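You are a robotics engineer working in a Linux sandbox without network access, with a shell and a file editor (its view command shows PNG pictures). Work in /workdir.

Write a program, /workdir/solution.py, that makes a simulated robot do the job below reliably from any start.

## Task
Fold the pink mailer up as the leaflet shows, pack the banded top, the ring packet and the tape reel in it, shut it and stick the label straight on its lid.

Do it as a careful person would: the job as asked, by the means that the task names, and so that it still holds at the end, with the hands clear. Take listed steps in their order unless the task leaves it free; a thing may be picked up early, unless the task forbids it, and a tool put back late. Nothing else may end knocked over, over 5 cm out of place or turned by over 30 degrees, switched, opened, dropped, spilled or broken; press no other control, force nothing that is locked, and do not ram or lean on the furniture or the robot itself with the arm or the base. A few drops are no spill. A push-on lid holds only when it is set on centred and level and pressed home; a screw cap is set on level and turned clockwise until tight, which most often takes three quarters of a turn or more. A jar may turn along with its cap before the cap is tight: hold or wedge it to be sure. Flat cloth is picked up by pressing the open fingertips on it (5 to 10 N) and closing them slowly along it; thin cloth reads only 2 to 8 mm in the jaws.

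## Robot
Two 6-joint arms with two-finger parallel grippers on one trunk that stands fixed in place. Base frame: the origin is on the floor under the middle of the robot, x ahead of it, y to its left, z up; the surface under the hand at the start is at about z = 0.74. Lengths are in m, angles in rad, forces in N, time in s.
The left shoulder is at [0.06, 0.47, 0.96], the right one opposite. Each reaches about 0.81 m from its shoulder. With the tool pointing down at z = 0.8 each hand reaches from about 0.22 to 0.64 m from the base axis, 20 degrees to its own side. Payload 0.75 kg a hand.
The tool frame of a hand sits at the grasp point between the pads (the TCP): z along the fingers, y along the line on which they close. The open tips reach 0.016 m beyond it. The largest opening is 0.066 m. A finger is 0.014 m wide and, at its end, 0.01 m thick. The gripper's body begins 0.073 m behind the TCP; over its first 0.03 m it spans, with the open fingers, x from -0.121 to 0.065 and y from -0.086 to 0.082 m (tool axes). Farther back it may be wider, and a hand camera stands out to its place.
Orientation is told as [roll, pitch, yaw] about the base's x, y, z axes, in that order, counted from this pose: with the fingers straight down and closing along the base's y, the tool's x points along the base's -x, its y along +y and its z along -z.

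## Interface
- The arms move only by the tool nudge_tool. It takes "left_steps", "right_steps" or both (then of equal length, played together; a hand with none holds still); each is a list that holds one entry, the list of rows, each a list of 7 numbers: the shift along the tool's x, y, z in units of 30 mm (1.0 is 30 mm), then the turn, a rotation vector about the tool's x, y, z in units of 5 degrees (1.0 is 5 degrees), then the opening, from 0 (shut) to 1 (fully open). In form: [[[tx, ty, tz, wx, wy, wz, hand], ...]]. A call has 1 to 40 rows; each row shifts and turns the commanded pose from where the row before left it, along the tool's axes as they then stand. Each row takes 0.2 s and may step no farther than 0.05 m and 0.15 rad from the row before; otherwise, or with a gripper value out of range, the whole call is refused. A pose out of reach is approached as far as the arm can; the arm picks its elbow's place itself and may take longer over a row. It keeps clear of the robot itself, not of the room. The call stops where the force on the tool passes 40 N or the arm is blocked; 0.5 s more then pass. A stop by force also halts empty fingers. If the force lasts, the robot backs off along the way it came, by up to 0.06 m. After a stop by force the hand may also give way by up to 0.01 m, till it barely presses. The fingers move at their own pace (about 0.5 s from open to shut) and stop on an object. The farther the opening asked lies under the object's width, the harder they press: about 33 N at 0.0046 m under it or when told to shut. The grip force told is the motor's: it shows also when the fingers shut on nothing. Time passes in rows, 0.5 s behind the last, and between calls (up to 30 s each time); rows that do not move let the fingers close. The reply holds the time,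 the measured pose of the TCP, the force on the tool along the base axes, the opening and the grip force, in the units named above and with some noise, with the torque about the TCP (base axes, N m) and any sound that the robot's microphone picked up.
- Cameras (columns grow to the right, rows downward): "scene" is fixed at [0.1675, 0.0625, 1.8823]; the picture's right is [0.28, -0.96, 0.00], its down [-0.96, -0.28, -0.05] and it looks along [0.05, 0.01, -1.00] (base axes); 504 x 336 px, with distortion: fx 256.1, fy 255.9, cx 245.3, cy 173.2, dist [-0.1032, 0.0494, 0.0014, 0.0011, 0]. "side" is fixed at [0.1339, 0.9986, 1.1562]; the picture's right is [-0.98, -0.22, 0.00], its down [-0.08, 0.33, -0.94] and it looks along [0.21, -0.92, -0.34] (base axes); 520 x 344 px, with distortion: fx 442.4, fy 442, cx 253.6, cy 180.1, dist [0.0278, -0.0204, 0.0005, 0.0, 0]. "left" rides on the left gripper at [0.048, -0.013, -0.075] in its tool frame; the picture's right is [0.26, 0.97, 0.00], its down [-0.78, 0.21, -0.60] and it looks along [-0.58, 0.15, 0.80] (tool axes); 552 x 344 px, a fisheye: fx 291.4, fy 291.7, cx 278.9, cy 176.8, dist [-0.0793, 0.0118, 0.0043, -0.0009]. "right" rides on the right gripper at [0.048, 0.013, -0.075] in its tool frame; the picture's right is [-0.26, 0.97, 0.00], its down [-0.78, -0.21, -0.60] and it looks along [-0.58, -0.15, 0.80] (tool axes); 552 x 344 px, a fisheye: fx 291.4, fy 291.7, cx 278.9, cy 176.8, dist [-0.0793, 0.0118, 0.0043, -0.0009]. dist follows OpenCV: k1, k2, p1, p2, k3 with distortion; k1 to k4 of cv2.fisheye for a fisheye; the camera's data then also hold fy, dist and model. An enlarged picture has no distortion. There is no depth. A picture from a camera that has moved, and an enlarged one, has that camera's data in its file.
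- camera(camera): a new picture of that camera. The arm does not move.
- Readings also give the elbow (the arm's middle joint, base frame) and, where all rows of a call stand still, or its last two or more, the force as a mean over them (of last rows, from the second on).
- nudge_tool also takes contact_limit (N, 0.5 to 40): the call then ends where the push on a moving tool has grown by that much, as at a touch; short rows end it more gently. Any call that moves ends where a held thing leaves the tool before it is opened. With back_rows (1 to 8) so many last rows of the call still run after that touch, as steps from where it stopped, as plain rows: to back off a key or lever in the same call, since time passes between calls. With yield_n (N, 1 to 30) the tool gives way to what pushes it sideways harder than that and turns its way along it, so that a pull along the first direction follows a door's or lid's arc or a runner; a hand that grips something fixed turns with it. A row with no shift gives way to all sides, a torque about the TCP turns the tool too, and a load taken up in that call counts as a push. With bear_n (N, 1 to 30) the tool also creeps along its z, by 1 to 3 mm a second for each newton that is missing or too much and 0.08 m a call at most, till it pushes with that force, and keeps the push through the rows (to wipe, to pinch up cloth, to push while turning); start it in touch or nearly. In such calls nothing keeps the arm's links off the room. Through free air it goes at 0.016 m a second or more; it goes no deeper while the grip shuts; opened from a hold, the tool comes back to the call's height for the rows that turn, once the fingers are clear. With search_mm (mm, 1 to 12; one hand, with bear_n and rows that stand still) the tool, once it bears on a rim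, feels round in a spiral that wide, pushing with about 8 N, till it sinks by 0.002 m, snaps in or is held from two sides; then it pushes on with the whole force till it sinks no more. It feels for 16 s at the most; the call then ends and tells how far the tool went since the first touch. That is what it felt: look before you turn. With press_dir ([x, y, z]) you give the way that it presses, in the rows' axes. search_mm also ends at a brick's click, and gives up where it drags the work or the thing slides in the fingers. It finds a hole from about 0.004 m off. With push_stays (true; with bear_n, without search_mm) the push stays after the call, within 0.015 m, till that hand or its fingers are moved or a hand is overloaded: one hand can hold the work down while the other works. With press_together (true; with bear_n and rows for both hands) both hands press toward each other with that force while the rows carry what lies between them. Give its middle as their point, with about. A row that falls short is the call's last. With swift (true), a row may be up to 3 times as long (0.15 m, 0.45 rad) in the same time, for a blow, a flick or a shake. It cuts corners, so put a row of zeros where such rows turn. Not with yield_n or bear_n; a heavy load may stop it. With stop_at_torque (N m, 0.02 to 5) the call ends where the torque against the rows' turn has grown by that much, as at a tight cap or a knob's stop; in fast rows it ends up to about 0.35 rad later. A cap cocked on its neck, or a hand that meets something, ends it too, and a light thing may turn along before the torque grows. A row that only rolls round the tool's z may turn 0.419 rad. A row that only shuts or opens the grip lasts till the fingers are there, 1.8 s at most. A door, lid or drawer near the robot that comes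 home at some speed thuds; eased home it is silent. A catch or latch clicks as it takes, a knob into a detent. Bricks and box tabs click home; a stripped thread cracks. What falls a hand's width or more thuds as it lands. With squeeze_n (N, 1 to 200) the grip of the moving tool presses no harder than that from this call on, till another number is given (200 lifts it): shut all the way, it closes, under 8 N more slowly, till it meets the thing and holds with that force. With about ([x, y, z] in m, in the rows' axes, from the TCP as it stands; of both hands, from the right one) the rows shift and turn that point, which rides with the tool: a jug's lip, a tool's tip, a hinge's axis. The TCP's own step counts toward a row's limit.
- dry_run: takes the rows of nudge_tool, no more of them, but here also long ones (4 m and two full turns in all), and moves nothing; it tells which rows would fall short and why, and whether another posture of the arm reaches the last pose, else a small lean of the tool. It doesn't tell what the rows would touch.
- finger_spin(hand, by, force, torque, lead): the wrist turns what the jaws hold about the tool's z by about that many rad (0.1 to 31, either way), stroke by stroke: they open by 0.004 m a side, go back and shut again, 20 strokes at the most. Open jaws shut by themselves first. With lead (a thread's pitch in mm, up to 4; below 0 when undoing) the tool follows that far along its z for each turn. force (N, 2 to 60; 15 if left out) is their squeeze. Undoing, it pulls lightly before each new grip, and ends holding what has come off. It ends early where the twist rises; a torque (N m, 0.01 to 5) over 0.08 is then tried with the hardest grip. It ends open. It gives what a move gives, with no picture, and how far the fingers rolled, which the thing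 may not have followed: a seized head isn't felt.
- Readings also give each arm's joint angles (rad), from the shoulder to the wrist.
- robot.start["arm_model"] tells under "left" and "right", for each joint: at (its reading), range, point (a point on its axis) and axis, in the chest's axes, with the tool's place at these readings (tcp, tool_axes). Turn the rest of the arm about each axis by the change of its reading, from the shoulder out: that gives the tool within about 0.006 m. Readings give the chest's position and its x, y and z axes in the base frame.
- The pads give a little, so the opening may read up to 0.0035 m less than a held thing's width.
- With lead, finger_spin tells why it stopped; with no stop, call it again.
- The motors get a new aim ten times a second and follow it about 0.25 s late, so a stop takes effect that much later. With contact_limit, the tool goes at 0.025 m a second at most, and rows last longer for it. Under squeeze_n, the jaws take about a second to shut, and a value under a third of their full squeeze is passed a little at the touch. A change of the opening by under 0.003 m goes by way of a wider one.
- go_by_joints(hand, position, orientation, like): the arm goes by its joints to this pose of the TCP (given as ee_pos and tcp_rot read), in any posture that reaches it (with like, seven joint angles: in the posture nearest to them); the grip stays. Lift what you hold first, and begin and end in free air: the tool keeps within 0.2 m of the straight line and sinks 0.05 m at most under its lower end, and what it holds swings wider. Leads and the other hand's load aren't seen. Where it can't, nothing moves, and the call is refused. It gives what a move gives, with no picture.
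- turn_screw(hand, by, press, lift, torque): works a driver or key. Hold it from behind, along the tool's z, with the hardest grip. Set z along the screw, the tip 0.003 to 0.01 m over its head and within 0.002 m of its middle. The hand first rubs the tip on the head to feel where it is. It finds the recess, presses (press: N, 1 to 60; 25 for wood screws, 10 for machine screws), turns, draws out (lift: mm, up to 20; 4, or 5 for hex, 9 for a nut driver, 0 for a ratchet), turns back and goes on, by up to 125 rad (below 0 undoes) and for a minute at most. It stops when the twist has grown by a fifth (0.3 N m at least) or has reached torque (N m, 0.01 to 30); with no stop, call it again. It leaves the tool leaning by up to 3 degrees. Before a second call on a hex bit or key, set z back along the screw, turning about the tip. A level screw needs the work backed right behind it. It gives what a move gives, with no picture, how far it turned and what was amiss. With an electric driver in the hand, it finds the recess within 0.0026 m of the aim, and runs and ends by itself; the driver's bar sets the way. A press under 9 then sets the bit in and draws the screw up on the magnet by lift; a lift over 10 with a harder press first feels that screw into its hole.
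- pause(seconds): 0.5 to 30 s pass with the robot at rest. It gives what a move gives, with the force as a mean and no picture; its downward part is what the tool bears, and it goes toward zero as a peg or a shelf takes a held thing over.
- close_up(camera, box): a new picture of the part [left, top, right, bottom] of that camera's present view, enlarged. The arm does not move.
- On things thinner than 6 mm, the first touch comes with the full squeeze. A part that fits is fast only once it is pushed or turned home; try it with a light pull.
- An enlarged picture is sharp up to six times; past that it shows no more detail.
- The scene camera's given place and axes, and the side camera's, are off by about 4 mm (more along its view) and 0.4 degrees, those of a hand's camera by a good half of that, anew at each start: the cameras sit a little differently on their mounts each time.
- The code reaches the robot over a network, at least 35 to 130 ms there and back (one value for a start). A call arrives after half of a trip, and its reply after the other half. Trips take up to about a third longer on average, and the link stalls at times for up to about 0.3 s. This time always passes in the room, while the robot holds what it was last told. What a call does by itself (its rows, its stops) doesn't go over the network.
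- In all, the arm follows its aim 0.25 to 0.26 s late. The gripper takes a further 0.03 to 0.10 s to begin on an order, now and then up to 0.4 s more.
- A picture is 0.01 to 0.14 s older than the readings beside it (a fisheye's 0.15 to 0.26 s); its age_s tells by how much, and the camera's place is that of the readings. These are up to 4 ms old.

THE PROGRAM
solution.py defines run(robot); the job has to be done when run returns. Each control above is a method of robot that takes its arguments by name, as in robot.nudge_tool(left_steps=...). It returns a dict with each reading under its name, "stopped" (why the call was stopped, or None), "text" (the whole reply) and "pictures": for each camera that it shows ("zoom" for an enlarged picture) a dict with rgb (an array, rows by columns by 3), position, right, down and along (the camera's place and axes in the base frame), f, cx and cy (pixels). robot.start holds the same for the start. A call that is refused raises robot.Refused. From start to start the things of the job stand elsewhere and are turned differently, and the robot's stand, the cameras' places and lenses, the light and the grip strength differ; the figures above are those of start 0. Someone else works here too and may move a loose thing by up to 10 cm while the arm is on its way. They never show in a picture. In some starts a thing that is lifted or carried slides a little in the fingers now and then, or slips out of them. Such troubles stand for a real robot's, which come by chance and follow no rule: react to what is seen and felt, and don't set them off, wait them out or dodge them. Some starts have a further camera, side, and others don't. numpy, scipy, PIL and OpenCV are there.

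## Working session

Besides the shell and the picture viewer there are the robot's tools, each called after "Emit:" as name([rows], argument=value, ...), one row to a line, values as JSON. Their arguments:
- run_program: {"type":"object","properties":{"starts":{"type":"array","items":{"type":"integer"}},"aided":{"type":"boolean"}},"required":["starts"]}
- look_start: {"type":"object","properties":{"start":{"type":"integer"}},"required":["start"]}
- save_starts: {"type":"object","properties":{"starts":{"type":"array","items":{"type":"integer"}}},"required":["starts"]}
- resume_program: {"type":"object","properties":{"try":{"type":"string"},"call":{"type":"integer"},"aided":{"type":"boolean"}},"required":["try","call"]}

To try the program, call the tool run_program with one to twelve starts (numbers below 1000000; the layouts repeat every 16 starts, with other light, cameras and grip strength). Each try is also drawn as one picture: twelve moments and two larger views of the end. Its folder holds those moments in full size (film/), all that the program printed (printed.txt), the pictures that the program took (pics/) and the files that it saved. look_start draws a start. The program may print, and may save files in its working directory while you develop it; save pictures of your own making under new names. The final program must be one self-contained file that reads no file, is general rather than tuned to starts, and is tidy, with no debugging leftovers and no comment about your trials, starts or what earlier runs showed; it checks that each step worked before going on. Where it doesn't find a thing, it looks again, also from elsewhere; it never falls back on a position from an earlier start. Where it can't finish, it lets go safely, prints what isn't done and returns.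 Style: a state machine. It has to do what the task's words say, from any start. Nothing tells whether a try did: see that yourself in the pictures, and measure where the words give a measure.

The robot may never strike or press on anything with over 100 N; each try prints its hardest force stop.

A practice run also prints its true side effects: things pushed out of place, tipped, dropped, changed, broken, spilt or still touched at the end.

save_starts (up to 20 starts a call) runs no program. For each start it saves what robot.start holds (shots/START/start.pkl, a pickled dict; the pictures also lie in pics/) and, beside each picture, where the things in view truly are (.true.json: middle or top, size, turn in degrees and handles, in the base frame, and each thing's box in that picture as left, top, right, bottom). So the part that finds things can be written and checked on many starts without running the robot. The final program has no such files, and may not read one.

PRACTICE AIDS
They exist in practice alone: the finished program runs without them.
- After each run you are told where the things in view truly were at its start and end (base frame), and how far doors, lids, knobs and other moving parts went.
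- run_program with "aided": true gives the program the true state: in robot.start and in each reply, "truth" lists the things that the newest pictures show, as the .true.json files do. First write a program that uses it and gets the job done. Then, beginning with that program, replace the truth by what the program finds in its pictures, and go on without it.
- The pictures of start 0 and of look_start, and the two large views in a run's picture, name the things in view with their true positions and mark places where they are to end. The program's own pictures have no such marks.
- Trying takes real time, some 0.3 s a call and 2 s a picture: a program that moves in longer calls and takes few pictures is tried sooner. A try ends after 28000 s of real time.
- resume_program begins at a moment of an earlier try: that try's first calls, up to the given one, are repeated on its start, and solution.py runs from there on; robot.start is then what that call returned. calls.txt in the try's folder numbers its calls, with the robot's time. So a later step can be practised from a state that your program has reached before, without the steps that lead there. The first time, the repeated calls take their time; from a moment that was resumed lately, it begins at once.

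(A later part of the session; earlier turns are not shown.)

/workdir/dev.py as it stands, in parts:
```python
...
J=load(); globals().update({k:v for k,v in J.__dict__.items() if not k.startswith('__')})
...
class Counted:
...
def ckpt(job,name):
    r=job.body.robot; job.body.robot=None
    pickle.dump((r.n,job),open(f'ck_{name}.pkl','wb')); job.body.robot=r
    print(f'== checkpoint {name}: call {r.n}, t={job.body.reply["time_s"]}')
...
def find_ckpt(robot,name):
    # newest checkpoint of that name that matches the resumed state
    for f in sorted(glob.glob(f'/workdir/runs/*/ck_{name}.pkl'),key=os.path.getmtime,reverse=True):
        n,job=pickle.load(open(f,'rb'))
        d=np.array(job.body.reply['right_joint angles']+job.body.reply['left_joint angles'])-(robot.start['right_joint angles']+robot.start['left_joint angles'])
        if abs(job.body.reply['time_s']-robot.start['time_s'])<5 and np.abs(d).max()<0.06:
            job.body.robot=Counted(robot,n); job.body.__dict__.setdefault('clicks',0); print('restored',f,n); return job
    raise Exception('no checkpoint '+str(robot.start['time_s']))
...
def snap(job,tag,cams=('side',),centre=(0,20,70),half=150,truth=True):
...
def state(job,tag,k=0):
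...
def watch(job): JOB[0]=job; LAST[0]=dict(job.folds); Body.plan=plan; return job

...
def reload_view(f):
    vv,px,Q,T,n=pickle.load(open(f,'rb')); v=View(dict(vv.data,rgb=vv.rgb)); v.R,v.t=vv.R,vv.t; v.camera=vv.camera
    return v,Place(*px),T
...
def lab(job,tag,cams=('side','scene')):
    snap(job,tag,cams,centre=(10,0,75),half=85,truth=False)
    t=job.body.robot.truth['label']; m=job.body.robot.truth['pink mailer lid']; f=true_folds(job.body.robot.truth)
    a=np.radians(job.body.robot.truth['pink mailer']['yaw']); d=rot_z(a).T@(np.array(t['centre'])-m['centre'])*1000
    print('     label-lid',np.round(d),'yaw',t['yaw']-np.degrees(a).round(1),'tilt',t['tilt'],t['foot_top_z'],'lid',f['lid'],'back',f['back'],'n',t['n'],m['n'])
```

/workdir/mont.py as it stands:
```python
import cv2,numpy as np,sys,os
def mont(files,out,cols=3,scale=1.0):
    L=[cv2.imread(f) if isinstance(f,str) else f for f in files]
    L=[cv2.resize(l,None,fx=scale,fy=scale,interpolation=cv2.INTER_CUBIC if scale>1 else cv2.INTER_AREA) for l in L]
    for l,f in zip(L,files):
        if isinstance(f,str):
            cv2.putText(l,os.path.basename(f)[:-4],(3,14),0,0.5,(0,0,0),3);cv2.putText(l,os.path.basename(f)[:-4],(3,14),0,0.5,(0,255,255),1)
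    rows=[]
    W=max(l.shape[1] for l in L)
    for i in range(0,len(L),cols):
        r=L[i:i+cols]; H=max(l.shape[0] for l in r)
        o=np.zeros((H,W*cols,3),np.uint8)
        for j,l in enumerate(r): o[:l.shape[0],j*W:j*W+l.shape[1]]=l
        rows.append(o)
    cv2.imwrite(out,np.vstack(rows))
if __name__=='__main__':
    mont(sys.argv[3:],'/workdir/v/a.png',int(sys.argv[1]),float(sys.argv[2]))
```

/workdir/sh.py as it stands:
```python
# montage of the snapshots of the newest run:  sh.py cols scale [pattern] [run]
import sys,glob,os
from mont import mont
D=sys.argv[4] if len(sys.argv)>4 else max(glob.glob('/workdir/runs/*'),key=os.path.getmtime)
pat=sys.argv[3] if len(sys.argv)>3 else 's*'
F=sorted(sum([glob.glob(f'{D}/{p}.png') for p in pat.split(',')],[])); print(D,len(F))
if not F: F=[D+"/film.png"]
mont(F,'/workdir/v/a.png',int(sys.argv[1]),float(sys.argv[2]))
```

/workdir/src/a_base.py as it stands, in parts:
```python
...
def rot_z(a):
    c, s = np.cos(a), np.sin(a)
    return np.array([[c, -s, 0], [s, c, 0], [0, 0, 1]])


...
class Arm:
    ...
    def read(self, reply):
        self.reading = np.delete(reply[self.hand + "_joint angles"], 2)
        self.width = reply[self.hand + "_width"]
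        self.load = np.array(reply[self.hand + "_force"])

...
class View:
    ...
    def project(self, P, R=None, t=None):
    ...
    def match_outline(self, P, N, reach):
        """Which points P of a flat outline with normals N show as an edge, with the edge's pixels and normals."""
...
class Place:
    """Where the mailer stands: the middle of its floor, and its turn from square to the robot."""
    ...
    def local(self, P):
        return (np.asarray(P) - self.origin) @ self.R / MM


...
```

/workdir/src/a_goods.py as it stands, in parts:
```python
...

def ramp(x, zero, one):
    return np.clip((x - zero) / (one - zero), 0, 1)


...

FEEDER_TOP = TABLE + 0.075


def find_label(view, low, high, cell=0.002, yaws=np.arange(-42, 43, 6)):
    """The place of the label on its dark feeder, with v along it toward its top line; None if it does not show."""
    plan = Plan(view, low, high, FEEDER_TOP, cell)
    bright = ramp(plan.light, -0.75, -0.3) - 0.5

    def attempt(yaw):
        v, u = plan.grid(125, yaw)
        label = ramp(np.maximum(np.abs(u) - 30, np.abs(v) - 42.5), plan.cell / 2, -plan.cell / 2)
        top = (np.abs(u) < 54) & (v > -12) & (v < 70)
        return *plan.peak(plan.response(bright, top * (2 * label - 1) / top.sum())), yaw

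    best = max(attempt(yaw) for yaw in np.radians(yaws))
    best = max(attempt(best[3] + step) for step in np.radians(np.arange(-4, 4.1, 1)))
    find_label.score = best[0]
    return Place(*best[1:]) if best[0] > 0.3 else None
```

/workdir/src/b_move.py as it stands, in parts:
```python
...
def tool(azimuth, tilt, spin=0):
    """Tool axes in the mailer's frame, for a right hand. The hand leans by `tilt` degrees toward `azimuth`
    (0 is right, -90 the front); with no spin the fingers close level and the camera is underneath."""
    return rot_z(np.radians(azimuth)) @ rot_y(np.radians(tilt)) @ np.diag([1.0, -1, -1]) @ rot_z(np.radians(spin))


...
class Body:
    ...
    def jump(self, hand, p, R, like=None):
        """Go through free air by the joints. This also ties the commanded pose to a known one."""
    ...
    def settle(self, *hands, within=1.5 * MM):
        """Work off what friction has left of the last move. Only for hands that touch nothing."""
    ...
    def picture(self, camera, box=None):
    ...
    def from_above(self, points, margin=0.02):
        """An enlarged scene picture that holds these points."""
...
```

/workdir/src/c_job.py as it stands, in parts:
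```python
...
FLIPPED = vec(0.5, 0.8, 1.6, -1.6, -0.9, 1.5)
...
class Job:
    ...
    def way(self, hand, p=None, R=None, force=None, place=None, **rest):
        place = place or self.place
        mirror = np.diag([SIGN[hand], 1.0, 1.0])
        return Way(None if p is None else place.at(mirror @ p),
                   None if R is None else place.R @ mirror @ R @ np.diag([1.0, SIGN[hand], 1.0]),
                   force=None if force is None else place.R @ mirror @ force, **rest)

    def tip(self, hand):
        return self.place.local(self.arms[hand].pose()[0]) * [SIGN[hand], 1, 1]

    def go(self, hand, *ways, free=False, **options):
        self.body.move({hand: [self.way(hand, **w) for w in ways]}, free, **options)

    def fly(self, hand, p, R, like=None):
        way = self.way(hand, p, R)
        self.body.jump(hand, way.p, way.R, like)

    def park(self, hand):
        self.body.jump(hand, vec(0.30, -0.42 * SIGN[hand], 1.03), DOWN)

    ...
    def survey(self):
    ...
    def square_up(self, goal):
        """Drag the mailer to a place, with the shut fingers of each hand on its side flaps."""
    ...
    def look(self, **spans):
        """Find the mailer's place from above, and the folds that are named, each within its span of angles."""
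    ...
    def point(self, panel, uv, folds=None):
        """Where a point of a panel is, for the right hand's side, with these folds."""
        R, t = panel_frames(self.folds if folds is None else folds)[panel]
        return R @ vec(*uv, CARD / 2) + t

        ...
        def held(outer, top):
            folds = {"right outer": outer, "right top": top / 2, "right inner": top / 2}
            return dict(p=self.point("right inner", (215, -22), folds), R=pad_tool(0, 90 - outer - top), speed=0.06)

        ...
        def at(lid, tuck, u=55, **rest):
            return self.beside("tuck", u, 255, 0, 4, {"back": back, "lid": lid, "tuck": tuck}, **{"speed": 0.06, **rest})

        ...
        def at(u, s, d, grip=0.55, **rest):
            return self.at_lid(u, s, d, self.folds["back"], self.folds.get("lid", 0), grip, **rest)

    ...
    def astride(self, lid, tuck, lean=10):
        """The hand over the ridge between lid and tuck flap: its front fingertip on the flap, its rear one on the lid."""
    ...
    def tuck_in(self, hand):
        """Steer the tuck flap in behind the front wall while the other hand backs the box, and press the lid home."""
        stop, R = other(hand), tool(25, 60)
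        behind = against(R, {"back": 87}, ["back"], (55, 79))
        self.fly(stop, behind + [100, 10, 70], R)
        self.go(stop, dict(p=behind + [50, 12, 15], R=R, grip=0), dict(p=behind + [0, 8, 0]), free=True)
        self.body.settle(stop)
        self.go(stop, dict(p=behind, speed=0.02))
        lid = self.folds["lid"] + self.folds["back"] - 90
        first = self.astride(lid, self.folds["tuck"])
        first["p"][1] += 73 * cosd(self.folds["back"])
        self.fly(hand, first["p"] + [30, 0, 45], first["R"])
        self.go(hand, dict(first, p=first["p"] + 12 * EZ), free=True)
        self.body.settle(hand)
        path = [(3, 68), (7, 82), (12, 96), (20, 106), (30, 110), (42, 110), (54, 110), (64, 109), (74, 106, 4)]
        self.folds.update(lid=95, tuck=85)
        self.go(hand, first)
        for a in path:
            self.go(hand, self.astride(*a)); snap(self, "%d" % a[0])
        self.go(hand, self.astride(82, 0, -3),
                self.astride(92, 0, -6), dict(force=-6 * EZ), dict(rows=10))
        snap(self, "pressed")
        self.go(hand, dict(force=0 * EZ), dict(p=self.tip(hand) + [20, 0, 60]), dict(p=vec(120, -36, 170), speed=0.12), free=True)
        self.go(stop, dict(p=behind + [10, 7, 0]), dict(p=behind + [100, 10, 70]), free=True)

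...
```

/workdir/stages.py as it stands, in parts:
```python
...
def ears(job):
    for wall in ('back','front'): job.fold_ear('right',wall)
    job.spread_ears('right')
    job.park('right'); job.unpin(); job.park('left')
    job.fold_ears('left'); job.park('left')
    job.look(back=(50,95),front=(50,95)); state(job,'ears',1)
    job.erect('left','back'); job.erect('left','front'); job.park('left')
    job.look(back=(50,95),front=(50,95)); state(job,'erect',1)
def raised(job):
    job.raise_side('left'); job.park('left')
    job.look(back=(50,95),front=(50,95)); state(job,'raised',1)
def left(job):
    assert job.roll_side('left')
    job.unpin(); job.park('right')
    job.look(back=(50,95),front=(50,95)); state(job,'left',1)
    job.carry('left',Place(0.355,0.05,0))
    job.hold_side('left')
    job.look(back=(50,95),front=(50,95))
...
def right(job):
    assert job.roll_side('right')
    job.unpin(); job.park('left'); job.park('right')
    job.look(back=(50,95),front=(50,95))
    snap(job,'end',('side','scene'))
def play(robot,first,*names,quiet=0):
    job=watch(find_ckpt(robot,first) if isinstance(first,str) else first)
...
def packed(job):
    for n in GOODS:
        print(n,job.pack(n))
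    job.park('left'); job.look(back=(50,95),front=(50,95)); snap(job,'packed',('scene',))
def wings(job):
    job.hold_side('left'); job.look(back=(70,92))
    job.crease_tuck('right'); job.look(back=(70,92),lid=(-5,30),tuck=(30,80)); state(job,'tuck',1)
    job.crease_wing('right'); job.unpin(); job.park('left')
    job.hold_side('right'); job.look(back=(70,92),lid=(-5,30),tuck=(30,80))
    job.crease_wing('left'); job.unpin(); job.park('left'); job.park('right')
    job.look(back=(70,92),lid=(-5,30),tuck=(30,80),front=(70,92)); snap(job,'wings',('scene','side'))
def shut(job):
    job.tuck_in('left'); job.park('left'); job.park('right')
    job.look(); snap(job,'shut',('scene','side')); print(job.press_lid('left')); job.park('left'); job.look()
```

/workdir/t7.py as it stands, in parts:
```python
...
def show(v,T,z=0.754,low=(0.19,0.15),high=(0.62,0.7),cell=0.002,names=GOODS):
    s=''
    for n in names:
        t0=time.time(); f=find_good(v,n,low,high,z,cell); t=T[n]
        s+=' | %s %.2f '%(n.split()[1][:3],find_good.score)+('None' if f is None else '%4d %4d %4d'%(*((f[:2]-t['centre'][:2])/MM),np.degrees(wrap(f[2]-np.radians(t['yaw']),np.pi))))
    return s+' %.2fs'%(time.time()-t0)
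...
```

View /workdir/v/a.png

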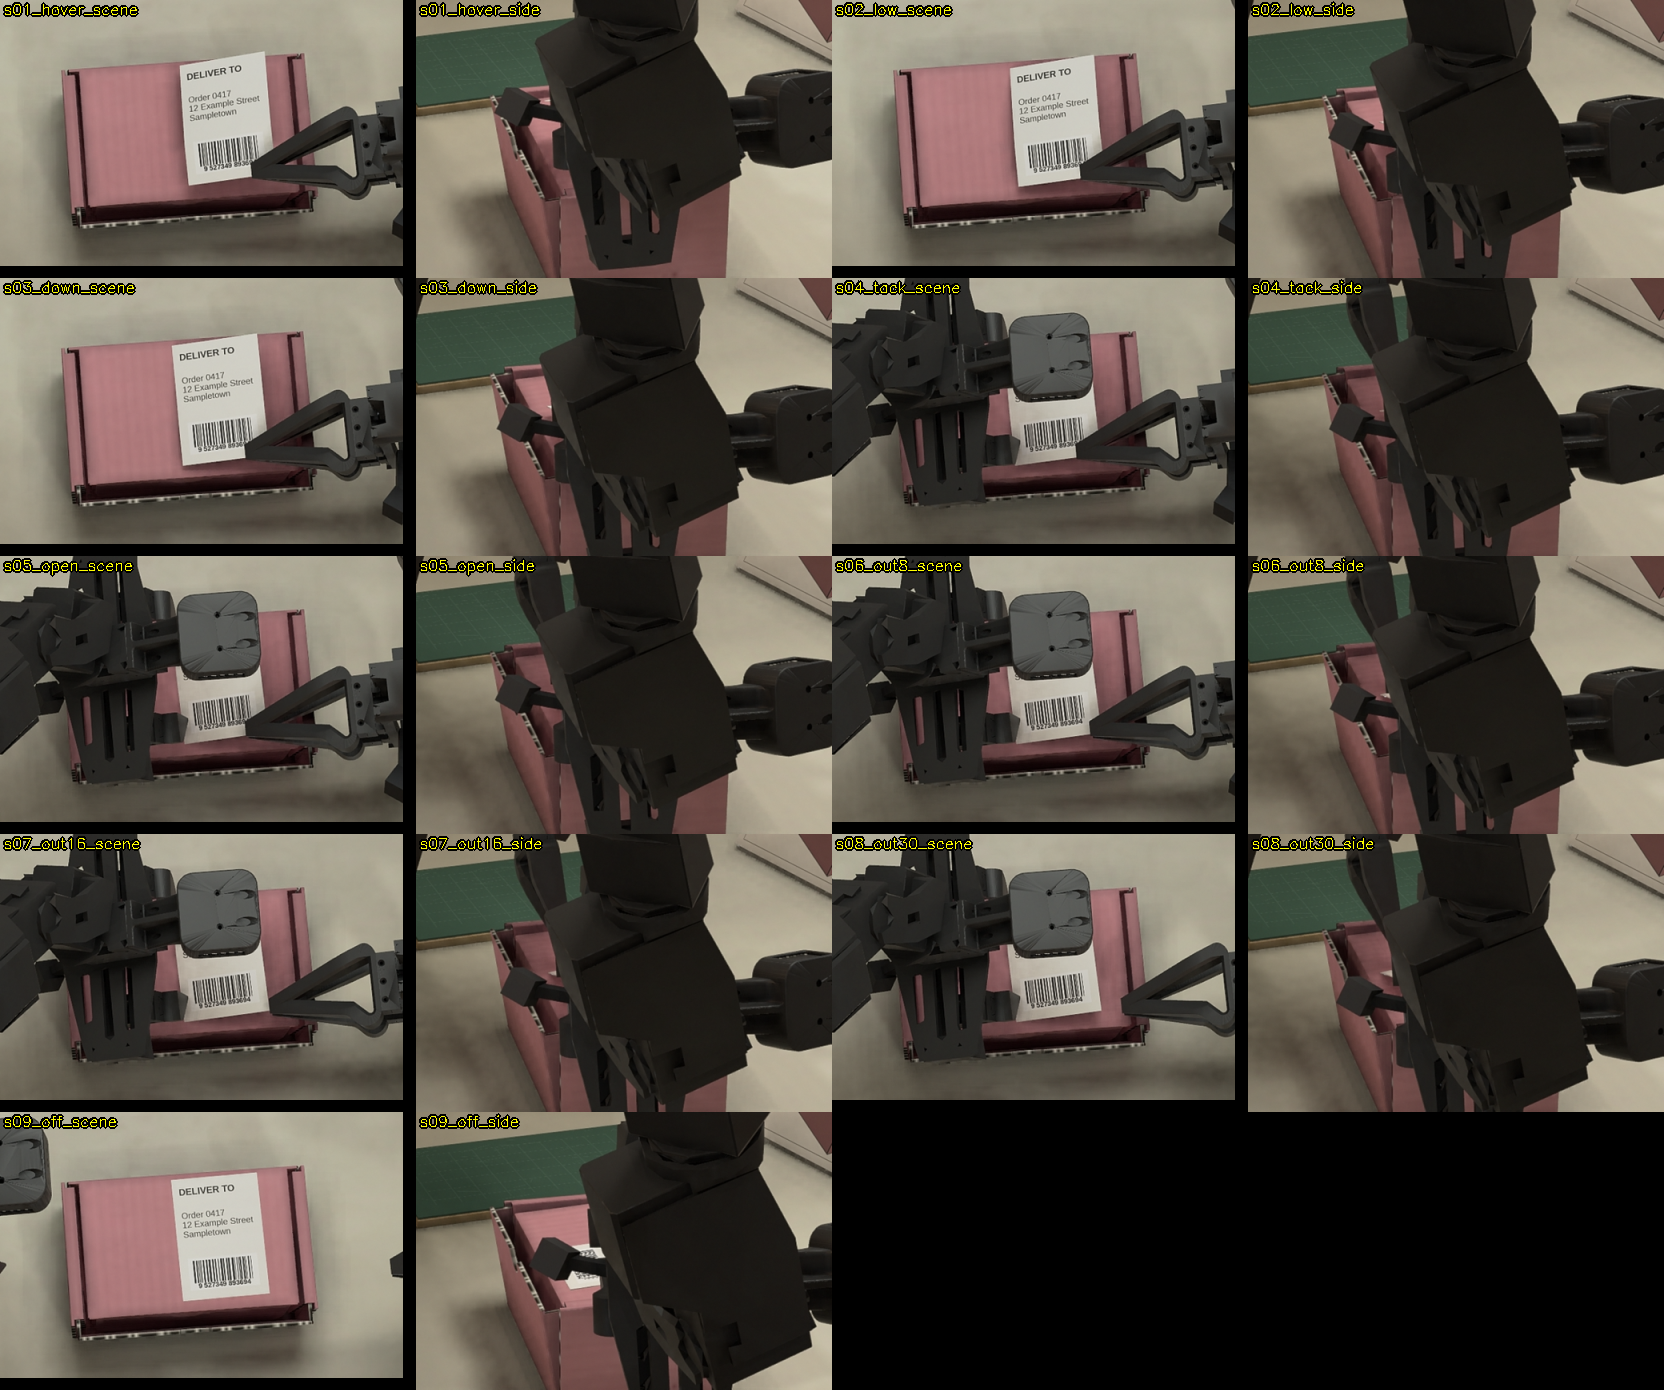

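```bash
cd /workdir && python3 - <<'E'
p='src/a_goods.py'; s=open(p).read()
s=s.replace("return Place(*best[1:]) if best[0] > 0.3 else None","return Place(*best[1:]) if best[0] > 0.38 else None")
s+='''

def label_outline():
    t = np.linspace(-0.9, 0.9, 25)
    sides = [(np.c_[30 * s + 0 * t, 42.5 * t], (s, 0)) for s in (1, -1)] + [(np.c_[30 * t, 42.5 * s + 0 * t], (0, s)) for s in (1, -1)]
    return np.concatenate([P for P, _ in sides]), np.concatenate([np.tile([*N, 0], (len(t), 1)) for _, N in sides])


def fit_label(view, place, centre, slope):
    """The label over the pink lid, near `centre` in the mailer's frame and rising by `slope` along u and v.
    Gives how far it is off along u and v (mm) and its turn, or None if it does not show."""
    P, N = label_outline()
    P = np.c_[P / np.sqrt(1 + slope ** 2), P / np.sqrt(1 + slope ** 2) @ slope]

    def outline(x):
        return place.at(P @ rot_z(x[2]).T + centre + [x[0], x[1], 0])

    x = np.zeros(3)
    for reach in (24, 12, 6, 4):
        seen, edge, normal = view.match_outline(outline(x), -N @ (place.R @ rot_z(x[2])).T, reach)
        if seen.sum() < 30:
            return None
        fit = least_squares(lambda y: np.r_[((view.project(outline(y)[seen]) - edge) * normal).sum(1), y * [0.05, 0.05, 2]],
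                            x, loss="cauchy", f_scale=reach / 6, x_scale=[1, 1, 0.02])
        x = fit.x
    fit_label.n = (np.abs(fit.fun[:-3]) < 1.5).sum()
    return x if (np.abs(fit.fun[:-3]) < 1.5).sum() > 35 else None
'''
open(p,'w').write(s)
E
cat > t10.py <<'E'
from dev import *
D='runs/087_start5/'
for f,c,sl in (('s01_hover',(23,2,104),(0.38,-0.06)),('s02_low',(23,2,90),(0.38,-0.06)),('s09_off',(20,2,74),(0,0.05)),('s09_off',(10,8,74),(0,0.05))):
    v,pl,T=reload_view(D+f+'_scene.pkl')
    x=fit_label(v,pl,vec(*c),vec(*sl)); print(f,x+[c[0],c[1],0],np.degrees(x[2]),fit_label.n,pl.local(T['label']['centre']),pl.local(T['pink mailer lid']['centre']),T['label']['yaw']+90-np.degrees(pl.x[2]))
v,pl,T=reload_view('runs/084_start5/s11_shut_scene.pkl'); print(fit_label(v,pl,vec(20,2,90),vec(0.38,-0.06)))
E
python3 t10.py
```

```text
s01_hover [25.536  2.183 -0.018] -1.0339979591020916 64 [ 19.849  -3.137 104.   ] [-4.161 -3.84  72.   ] 1.0625132301633142
s02_low [25.217  2.93  -0.023] -1.3415905018560186 77 [19.778 -2.14  90.   ] [-4.161 -3.84  72.   ] 1.0625132301633142
s09_off [24.195  4.105  0.015] 0.8429074426978902 100 [18.71  -1.213 74.   ] [-4.161 -3.84  72.   ] 1.0625132301633142
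s09_off [24.194  4.105  0.015] 0.8432689083228113 100 [18.71  -1.213 74.   ] [-4.161 -3.84  72.   ] 1.0625132301633142
None
```

```bash
cd /workdir && python3 - <<'E'
p='src/c_job.py'; s=open(p).read()
s=s.replace('''        self.go(hand, first)
        for a in path:
            self.go(hand, self.astride(*a)); snap(self, "%d" % a[0])
        self.go(hand, self.astride(82, 0, -3),
                self.astride(92, 0, -6), dict(force=-6 * EZ), dict(rows=10))
''','''        self.go(hand, first, *[self.astride(*a) for a in path], self.astride(82, 0, -3), self.astride(92, 0, -6),
                dict(force=-6 * EZ), dict(rows=10))
''')
s+='''
    # -- the label

    def search_label(self):
        """Look for the label on its feeder, with the right arm out of the way."""
        self.body.jump("right", vec(0.16, -0.62, 1.05), rot_z(-0.9) @ DOWN)
        for low, high in (((0.19, -0.62), (0.52, -0.15)), ((0.17, -0.8), (0.66, 0.1))):
            label = find_label(self.body.from_above(corners(low, high, FEEDER_TOP), 0), low, high)
            if label:
                return label
        return None

    def peel(self, label):
        """Look at the label with the hand's camera, pinch the corner that overhangs the feeder, and lift it off."""
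        over = self.way("right", vec(20, -45, 160), tool(0, 20, 90), place=label)
        self.body.jump("right", over.p, over.R)
        self.go("right", dict(grip=1, rows=3))
        seen = find_label(self.body.picture("right"), label.x[:2] - 0.09, label.x[:2] + 0.09, MM,
                          np.degrees(label.x[2]) + vec(-6, 0, 6))
        print("  label", label.x, seen and seen.x, find_label.score)
        if seen is None:
            return False
        R, p = tool(0, 60, 90), vec(*LABEL_PINCH, 75)
        entry = self.way("right", p - 60 * R[:, 2] + [0, -15, 15], R, place=seen)
        self.body.jump("right", entry.p, entry.R, FLIPPED)
        self.go("right", dict(p=p + [35, -8, 4], R=R, grip=0.3, place=seen), free=True)
        self.body.settle("right")
        self.go("right", dict(p=p, speed=0.03, place=seen), dict(grip=0, rows=3), dict(rows=3),
                dict(p=p + [0, -2, 45], speed=0.03, place=seen), dict(p=p + [0, 0, 85], place=seen), squeeze_n=200)
        return True

    def lid_middle(self):
        return self.point("lid", (0, 169.7)) + CARD / 2 * EZ

    def lay_label(self):
        """Line the held label up over the lid by eye, tack it with the other hand, and let go. Tells whether it was held."""
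        goal = vec(20, self.lid_middle()[1], 76)
        R, p = tool(0, 75, 90), goal + [LABEL_PINCH[0] - 4, LABEL_PINCH[1], 14]
        self.go("right", dict(p=p + [120, 0, 65], R=R, speed=0.1), dict(p=p + 16 * EZ), free=True)
        for _ in range(4):
            self.body.settle("right", within=MM)
            view = self.body.from_above(self.place.at(goal + corners((-60, -60), (60, 60), 0)))
            miss = fit_label(view, self.place, goal + [1, 0, self.tip("right")[2] - 84], vec(0.38, -0.06))
            print("  hover", miss, fit_label.n)
            if miss is None:
                return False
            miss[2] += LABEL_DROOP
            back = rot_z(-miss[2])
            p = goal + back @ (vec(*self.tip("right")[:2], p[2]) - goal - [miss[0], miss[1], 0])
            R = back @ R
            if np.abs(miss / [3, 1.2, 0.015]).max() < 1:
                break
            self.go("right", dict(p=p + 16 * EZ, R=R, speed=0.03), free=True)
        self.go("right", dict(p=p, R=R, speed=0.02))
        tack = goal * [-1, 1, 1] + [19, 0, 4]
        self.fly("left", tack + [60, 0, 80], tool(0, 30))
        self.go("left", dict(p=tack + 12 * EZ, R=tool(0, 30), grip=0.7), free=True)
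        self.body.settle("left")
        self.go("left", dict(p=tack, speed=0.02), dict(force=-6 * EZ), dict(rows=3))
        self.go("right", dict(p=p + 4 * EZ, grip=0.15, rows=3), dict(rows=2), dict(p=p + [30, 0, 4], speed=0.02),
                dict(p=p + [90, 0, 40]), free=True)
        self.go("left", dict(force=0 * EZ), dict(p=tack + [10, 0, 50]), free=True)
        return True

    def smooth_label(self, middle):
        """Press the label down all over with the shut fingertips."""
        R, ways = tool(0, 5), []
        for k, u in enumerate((22, 7, -7, -22)):
            for v in vec(-32, -11, 11, 32) * (-1) ** k:
                p = middle * [-1, 1, 1] + [u, v, 0]
                ways += [dict(p=p + 9 * EZ, R=R, grip=0), dict(p=p, speed=0.04), dict(force=-6 * EZ), dict(rows=2),
                         dict(p=p + 9 * EZ, force=0 * EZ)]
        self.fly("left", ways[0]["p"] + 60 * EZ, R)
        self.go("left", *ways, dict(p=p + 70 * EZ), free=True)
'''
open(p,'w').write(s)
p='src/a_goods.py'; s=open(p).read()
s=s.replace('''FEEDER_TOP = TABLE + 0.075
''','''FEEDER_TOP = TABLE + 0.075
LABEL_PINCH = (17, -35)
LABEL_DROOP = np.radians(2)
''')
s=s.replace('''def ramp(x''','''def corners(low, high, z):
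    return np.array([(x, y, z) for x in (low[0], high[0]) for y in (low[1], high[1])], float)


def ramp(x''')
open(p,'w').write(s)
E
cat >> stages.py <<'E'
def label(job):
    job.look(back=(78,92))
    L=job.search_label(); assert job.peel(L); assert job.lay_label(); lab(job,'laid')
    job.park('left'); job.park('right'); job.look(back=(78,92))
    m=job.lid_middle()+[20,0,0]; v=job.body.from_above(job.place.at(m+corners((-60,-60),(60,60),0)))
    x=fit_label(v,job.place,m,vec(0,0)); print('  label',x)
    job.smooth_label(m+[x[0],x[1],0]); job.park('left'); job.look(back=(78,92)); lab(job,'end')
def start(job):
    job.survey(); L=job.search_label(); job.park('right'); side=L.x[1]+0.109; job.side=side
    job.square_up(Place(0.335,np.clip(0,side+0.28,side+0.30),0))
E
grep -n "square_up" runs/0[2-6]*/solution.py | tail -5
cat > solution.py <<'E'
import sys; sys.path.insert(0,'/workdir')
from stages import *
def run(robot):
    job=watch(find_ckpt(robot,'shut')); job.nocheck=0; job.folds.update(back=88,lid=93,tuck=86); label(job)
E
```

```text
runs/042_start5/solution.py:6:    job.square_up(Place(0.415,job.place.x[1],0),200,tool(0,8,180))
runs/043_start5/solution.py:12:    job.square_up(Place(0.415,job.place.x[1],0),200,tool(0,8,180))
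runs/044_start5/solution.py:12:    job.square_up(Place(0.415,job.place.x[1],0),200,tool(0,8,180))
runs/047_start5/solution.py:11:    job.square_up(Place(0.415,job.place.x[1],0),200,tool(0,8,180))
runs/048_start5/solution.py:13:    job.square_up(Place(0.415,job.place.x[1],0),200,tool(0,8,180))
```

Emit:
resume_program(try="084_start5", call=384, aided=true)

```text
start 5: the program ran to its end; ended at 816 s after 47 calls; force stops 0; side effects: none; picture: runs/088_start5/film.png
truly, at the start (base frame, m): pink mailer middle [0.334, 0.048, 0.741], turned -101.0 degrees; banded top middle [0.447, 0.372, 0.757], turned -83.0 degrees; pink mailer inside top [0.338, 0.047, 0.743], turned -101.0 degrees; ring packet middle [0.372, 0.389, 0.757], turned -95.0 degrees; tape reel middle [0.304, 0.341, 0.757], turned -87.0 degrees; label middle [0.325, -0.325, 0.815], turned -90.0 degrees; small green board middle [0.378, 0.369, 0.744], turned -87.0 degrees; pink mailer left inner wall middle [0.373, 0.243, 0.741], turned to 0.0 degrees (shut 90.0, open 0.0); pink mailer left wall top middle [0.365, 0.205, 0.741], turned to 0.0 degrees (shut 90.0, open 0.0); pink mailer right outer wall middle [0.31, -0.07, 0.741], turned to -0.0 degrees (shut 90.0, open 0.0); pink mailer right front ear middle [0.232, -0.035, 0.741], turned to -0.0 degrees (shut 90.0, open 0.0); pink mailer right wall top middle [0.302, -0.109, 0.741], turned to 0.0 degrees (shut 90.0, open 0.0); pink mailer front wall middle [0.25, 0.065, 0.741], turned to -0.0 degrees (shut 90.0, open 0.0); pink mailer left outer wall middle [0.357, 0.166, 0.741], turned to -0.0 degrees (shut 90.0, open 0.0); pink mailer right back ear middle [0.396, -0.068, 0.741], turned to 0.0 degrees (shut 90.0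, open 0.0); pink mailer right inner wall middle [0.295, -0.147, 0.741], turned to 0.0 degrees (shut 90.0, open 0.0)
truly, at the end (base frame, m): pink mailer middle [0.349, 0.052, 0.741], turned -94.0 degrees; label middle [0.353, 0.031, 0.814], turned -93.0 degrees; label feeder middle [0.365, -0.325, 0.777], turned -90.0 degrees; small green board middle [0.377, 0.369, 0.744], turned -87.0 degrees; pink mailer left wall top middle [0.354, 0.132, 0.815], turned to 85.4 degrees (shut 90.0, open 0.0); pink mailer left front ear middle [0.321, 0.134, 0.779], turned to 89.4 degrees (shut 90.0, open 0.0); pink mailer left outer wall middle [0.354, 0.135, 0.778], turned to 89.6 degrees (shut 90.0, open 0.0); skirt on a hanger middle [0.548, -0.725, 1.092], turned -178.0 degrees; pink mailer left inner wall middle [0.354, 0.128, 0.779], turned to 94.0 degrees (shut 90.0, open 0.0); pink mailer left lid wing middle [0.36, 0.123, 0.786], turned to 89.2 degrees (shut 90.0, open 0.0); pink mailer left back ear middle [0.382, 0.13, 0.777], turned to 89.4 degrees (shut 90.0, open 0.0); pink mailer lid middle [0.353, 0.051, 0.812], turned to 94.7 degrees (shut 90.0, open 0.0)
truly, parts that move: pink mailer left inner wall turns from 90 (shut) to 0 (open) degrees: 0 at the start, 0 to 94 on the way, 94 at the end; pink mailer left wall top turns from 90 (shut) to 0 (open) degrees: 0 at the start, 0 to 85.4 on the way, 85.4 at the end; pink mailer right outer wall turns from 90 (shut) to 0 (open) degrees: -0 at the start, -0 to 89.7 on the way, 89.6 at the end; pink mailer right front ear turns from 90 (shut) to 0 (open) degrees: -0 at the start, -0 to 89.4 on the way, 89.4 at the end; pink mailer right wall top turns from 90 (shut) to 0 (open) degrees: 0 at the start, 0 to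 82 on the way, 81.7 at the end; pink mailer front wall turns from 90 (shut) to 0 (open) degrees: -0 at the start, -0 to 81.5 on the way, 81.5 at the end; pink mailer left outer wall turns from 90 (shut) to 0 (open) degrees: -0 at the start, -0 to 89.6 on the way, 89.6 at the end; pink mailer right back ear turns from 90 (shut) to 0 (open) degrees: 0 at the start, 0 to 0 on the way, 0 at the end
restored /workdir/runs/084_start5/ck_shut.pkl 384
  look [-0.8  1.4 -0.1] 177 {'back': '87.6+-1.3'}
  label [ 0.326 -0.328 -0.035] [ 0.326 -0.33  -0.017] 0.4279426634311676
  hover [-2.236 -3.363 -0.053] 79
  hover [ 1.151  1.766 -0.033] 70
  hover [ 0.549 -1.113 -0.032] 70
  [414] near: r:fing-right top=6
[417] 01 laid: L[ -9 5 131] e[0 1 1] F[ 0 -1 -5] w46 R[126 -27 130] e[-1 0 0] F[-4 4 -7] w10 
     label-lid [21.  2.  2.] yaw 1.0 tilt 3 [0.812, 0.816] lid 93.3 back 89.5 n 417 417
  look [ 0.5 -0.2  0.1] 192 {'back': '87.9+-0.6'}
  label [ 2.247 -0.157  0.005]
  look [ 2.5 -4.7 -0.7] 204 {'back': '87.1+-0.5'}
[431] 02 end:  
     label-lid [20.  1.  2.] yaw 1.0 tilt 3 [0.812, 0.816] lid 94.7 back 88.0 n 431 431
```

```bash
cd /workdir && python3 sh.py 4 0.8
```

```text
/workdir/runs/088_start5 4
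```

View /workdir/v/a.png

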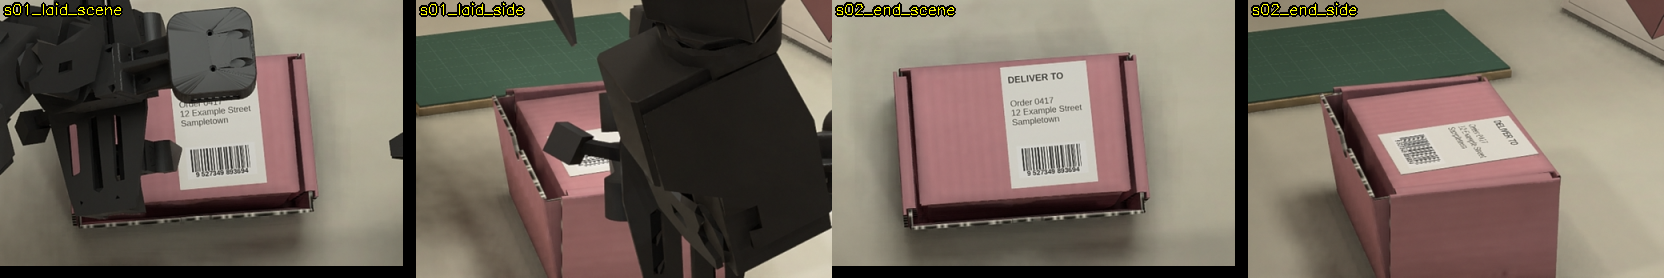

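```bash
cd /workdir && cat runs/021_start5/solution.py | head -20; cat runs/056_start5/solution.py | head -20; cat runs/056_start5/printed.txt | cut -c1-220 | head -60
```

```text
import sys; sys.path.insert(0,'/workdir')
from dev import *
def run(robot):
    job=Job(Counted(robot)); job.survey(); ckpt(job,'cal'); watch(job)
    b=job.body; h='right'; l='left'
    job.square_up(Place(0.30,0.02,0)); ckpt(job,'square')
    cams=('side','scene') if 'side' in robot.start['pictures'] else ('scene',)
    job.park(h)
    job.pin(l,vec(25,0,5),tool(0,20,90),0,12); job.relook()
    R=tool(-20,25,0)
    job.fly(h,vec(97,217,80),R)
    job.raise_edge(h,'back','right wing',(92,203),(0.347,0.938),R,85)
    snap(job,'back',cams,(0,50,80),220)
    job.go(h,dict(p=job.tip(h)+[70,25,0]),dict(p=vec(200,60,200)))
    job.folds['back']=40
    snap(job,'back free',cams,(0,50,80),220)
    job.slide(0.39,0.02); ckpt(job,'back1')
    R=tool(0,12,-90)
    job.fly(h,vec(45,-132,80),R)
    job.raise_edge(h,'front','front',(45,-121.3),(0,-1),R,50)
import sys; sys.path.insert(0,'/workdir')
from stages import *
import stages
def run(robot):
    job=restore(robot,'/workdir/runs/021_start5/ck_square.pkl'); job.body.robot.n=74
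    for a in job.arms.values(): a.read(robot.start)
    job.place=Place(*(job.place.x+[0.0027,0.0023,-0.0157]))
    R=job.arms['left'].pose()[1]
    d=job.place.R@vec(-21.6,0,-14.6)@R/5/30
    job.body.call('nudge_tool',left_steps=[[[*d,0,0,0,g] for g in np.linspace(0.8,0.12,6)[1:]]+[[0,0,0,0,0,0,0]]])
    job.body.call('nudge_tool',right_steps=[[[0,0,-0.3,0,0,0,0]]*10])
    job.arms['right'].grip=job.arms['left'].grip=0
    job.fly('left',job.point("right inner",(215,-22),{"right top":62}),pad_tool(0,28))
    job.fly('right',vec(20,-15,100),tool(0,33))
    job.folds['left top']=62
    stages.tip=lambda job:job.tip_blank()
    play(robot,job,'tip','back','walls','ears','raised','left',quiet=3)
  [88] left hand out of reach, approached as far as the arm can: row 6 (row 6: the arm would meet the robot's body; short by 0.005 m and 0.017 rad)
== checkpoint tip: call 102, t=164.7
  look [0.8 5.8 2.1] 249 {'back': '27.5+-0.7'}
  [112] STOP stopped in row 4 (right hand): the held thing left the tool; the commanded pose is now the measured one
  look [ 1.8 -5.5 -1.7] 279 {'back': '85.3+-0.1', 'front': '14.1+-2.8'}
== checkpoint back: call 119, t=219.9
  look [-8.3 -1.9 -0.5] 208 {}
  look [ 0.1 -0.6  0. ] 148 {'front': '15.9+-0.7'}
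  look [ 2.5 -0.2  1.2] 377 {'back': '75.0+-0.1', 'front': '78.5+-0.2'}
== checkpoint walls: call 138, t=274.9
  [140] near: l:fing-left inner=-1
  [141] near: r:fing-right back ear=2
[143] 01 ear: L[-141 2 7] e[1 2 1] F[ 0 -2 20] w66 R[75 24 21] e[ 4 3 -1] F[ 6 -3 4] w0  BW=84 LBE=-3 LFE=-1 LIW=16 LOW=3 LWT=3 RBE=111 RFE=-1 | box [-7 -6  6] yaw -0.7 tilt 3
  [146] near: r:fing-right front ear=-1
[147] 02 ear: L[-142 2 6] e[1 2 0] F[ 0 -2 21] w66 R[ 78 -18 19] e[ 2 0 -2] F[ 5 -4 4] w0  FW=89 LBE=-3 LFE=-1 LIW=16 LOW=2 LWT=3 RBE=58 RFE=107 | box [-7 -5  4] yaw 0.3 tilt 2
[154] 03 rears:   LFE=-1 LIW=16 LLW=1 LWT=3 | box [-6 -3  2] yaw 0.3 tilt 0
  look [ 2.4 -1.1 -0.3] 404 {'back': '77.6+-0.1', 'front': '78.9+-0.2'}
  [161] near: l:cam-left inner=-0 l:fing-left back ear=2
[162] 04 ear: L[-77 23 20] e[-7 3 -1] F[-6 -4 5] w0 R[139 0 5] e[-2 2 -1] F[ 4 -3 20] w66  BW=84 LBE=110 LFE=-1 LOW=1 LWT=1 RBE=58 RFE=56 ROW=3 RWT=1 | box [-7 -7  6] yaw 1.6 tilt 3
  [163] near: l:cam-left inner=5
  [165] near: l:fing-left front ear=-1 l:cam-left inner=5
[166] 05 ear: L[-78 -17 19] e[-3 1 -2] F[-5 -4 3] w0 R[139 0 5] e[-2 2 -1] F[ 3 -3 19] w66  FW=92 LBE=58 LFE=113 LOW=1 LWT=1 RBE=58 RFE=56 ROW=2 RWT=1 | box [-8 -5  4] yaw 0.6 tilt 2
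  [167] near: l:cam-left inner=5
[170] 06 lears: R[139 0 5] e[-2 2 -1] F[ 3 -3 19] w66  BW=74 FW=81 L=1 RBE=58 RFE=56 RWT=1 | box [-8 -6  1] yaw 0.6 tilt 0
== checkpoint ears: call 170, t=333.2
  look [1.8 1.5 0.9] 270 {}
[177] 07 upright: L[-84 -23 132] e[ 0 -1 -1] F[-9 -8 0] w2 R[140 -3 5] e[-2 2 -1] F[ 1 -2 18] w66  LBE=85 LFE=86 LIW=5 LOW=82 LWT=-1 RBE=58 RFE=56 ROW=6 RWT=1 | box [-6 -7 11] yaw -0.3 tilt 6
[181] 08 raised: L[-180 -26 152] e[ 0 -3 -2] F[ 3 6 -3] w33 R[140 -3 5] e[-2 2 -1] F[ 1 -1 17] w66  LFE=60 LIW=17 LOW=38 LWT=3 RBE=58 RFE=56 RWT=1 | box [-7 -8  2] yaw -0.3 tilt 0
== checkpoint raised: call 181, t=355.9
[184] 09 130: L[-114 -10 62] e[-5 6 1] F[-11 -7 7] w66 R[140 -3 5] e[-2 3 -1] F[ 2 -1 18] w66  LBE=58 LFE=59 LIW=16 LOW=37 LWT=3 RBE=58 RFE=56 RWT=1 | box [-6 -6  1] yaw -0.3 tilt 0
[186] 10 86: L[-95 16 66] e[-30 32 3] F[-27 -10 19] w66 R[153 7 4] e[11 13 -2] F[ 9 -1 22] w66  LBE=60 LFE=62 LIW=16 LOW=43 LWT=-2 RBE=58 RFE=56 RWT=1 | box [7 9 1] yaw -2.3 tilt 0
[188] 11 25: L[-58 -8 59] e[0 8 7] F[-9 -5 7] w59 R[153 7 5] e[11 13 -1] F[ 6 0 22] w66  LBE=110 LFE=112 LIW=-35 LOW=100 LWT=-9 RBE=58 RFE=56 RWT=1 | box [7 9 1] yaw -2.3 tilt 0
  [189] near: l:fing-left outer=0 l:fing-left top=1 l:fing-left front ear=2
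[190] 12 0: L[-59 -8 50] e[ 4 8 14] F[-8 -6 14] w43 R[153 8 5] e[11 13 -1] F[ 7 0 20] w66  FW=58 LFE=155 LIW=-42 LOW=114 LWT=-2 RBE=58 RFE=56 RWT=1 | box [7 9 1] yaw -2.3 tilt 0
  [191] near: l:fing-left inner=-1 l:fing-left front ear=-1 l:fing-left outer=-1 l:fing-left top=-1 l:brk-lid=3 l:brk-left wing=3 l:brk-tuck=5
[192] 13 shut: L[-60 -7 59] e[20 9 37] F[ 5 2 25] w6 R[153 8 5] e[11 13 -1] F[ 5 -1 19] w66  LBE=106 LFE=107 LIW=-6 LOW=99 LWT=-10 RBE=58 RFE=56 RWT=1 | box [6 9 2] yaw -2.3 tilt 0
  [193] near: l:brk-lid=3 l:brk-left wing=3 l:fing-left inner=5 l:fing-left outer=5 l:fing-left top=5
[196] 14 end: R[153 8 5] e[11 13 -1] F[ 7 0 20] w66  BW=63 FW=67 RBE=58 RFE=56 RWT=1 | box [6 8 2] yaw -2.3 tilt 0
== checkpoint left: call 196, t=380.2
```

```bash
cd /workdir && cat >> stages.py <<'E'
ORDER='start lifted back walls ears raised left raised2 right packed wings shut label'.split()
def whole(robot,first=None,loud=(),last='label'):
    if first: job=find_ckpt(robot,first)
    else: job=Job(Counted(robot)); job.has_side='side' in robot.start['pictures']
    watch(job); look=Job.look
    def told(self,**k): look(self,**k); state(self,'  ',1)
    Job.look=told
    for n in ORDER[ORDER.index(first)+1 if first else 0:ORDER.index(last)+1]:
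        J.snap=snap if n in loud else (lambda *a,**k:None); job.nocheck=n not in loud
        try: globals()[n](job)
        except Exception as e:
            import traceback; print('FAILED in',n,repr(e),[l.strip()[-60:] for l in traceback.format_exc().split('\n') if 'File' in l][-4:]); snap(job,'failed',('scene','side'),half=250); return
        ckpt(job,n)
E
python3 - <<'E'
p='/workdir/stages.py'; s=open(p).read()
s=s.replace("Place(0.335,np.clip","Place(0.30,np.clip").replace("Place(0.355,0.05,0)","Place(0.355,max(0,job.side+0.315),0)")
s=s.replace("    snap(job,'end',('side','scene'))\n","").replace("; snap(job,'packed',('scene',))","").replace("; snap(job,'wings',('scene','side'))","").replace("snap(job,'shut',('scene','side')); ","").replace("; lab(job,'laid')","")
s=s.replace("job.park('left'); job.look()\n","job.park('left'); job.look(back=(78,92))\n")
for t in ("; state(job,'ears',1)","; state(job,'erect',1)","; state(job,'raised',1)","; state(job,'left',1)","; state(job,'tuck',1)"): s=s.replace(t,'')
open(p,'w').write(s)
E
cat > solution.py <<'E'
import sys; sys.path.insert(0,'/workdir')
from stages import *
def run(robot): whole(robot)
E
```

```text
(no output)
```

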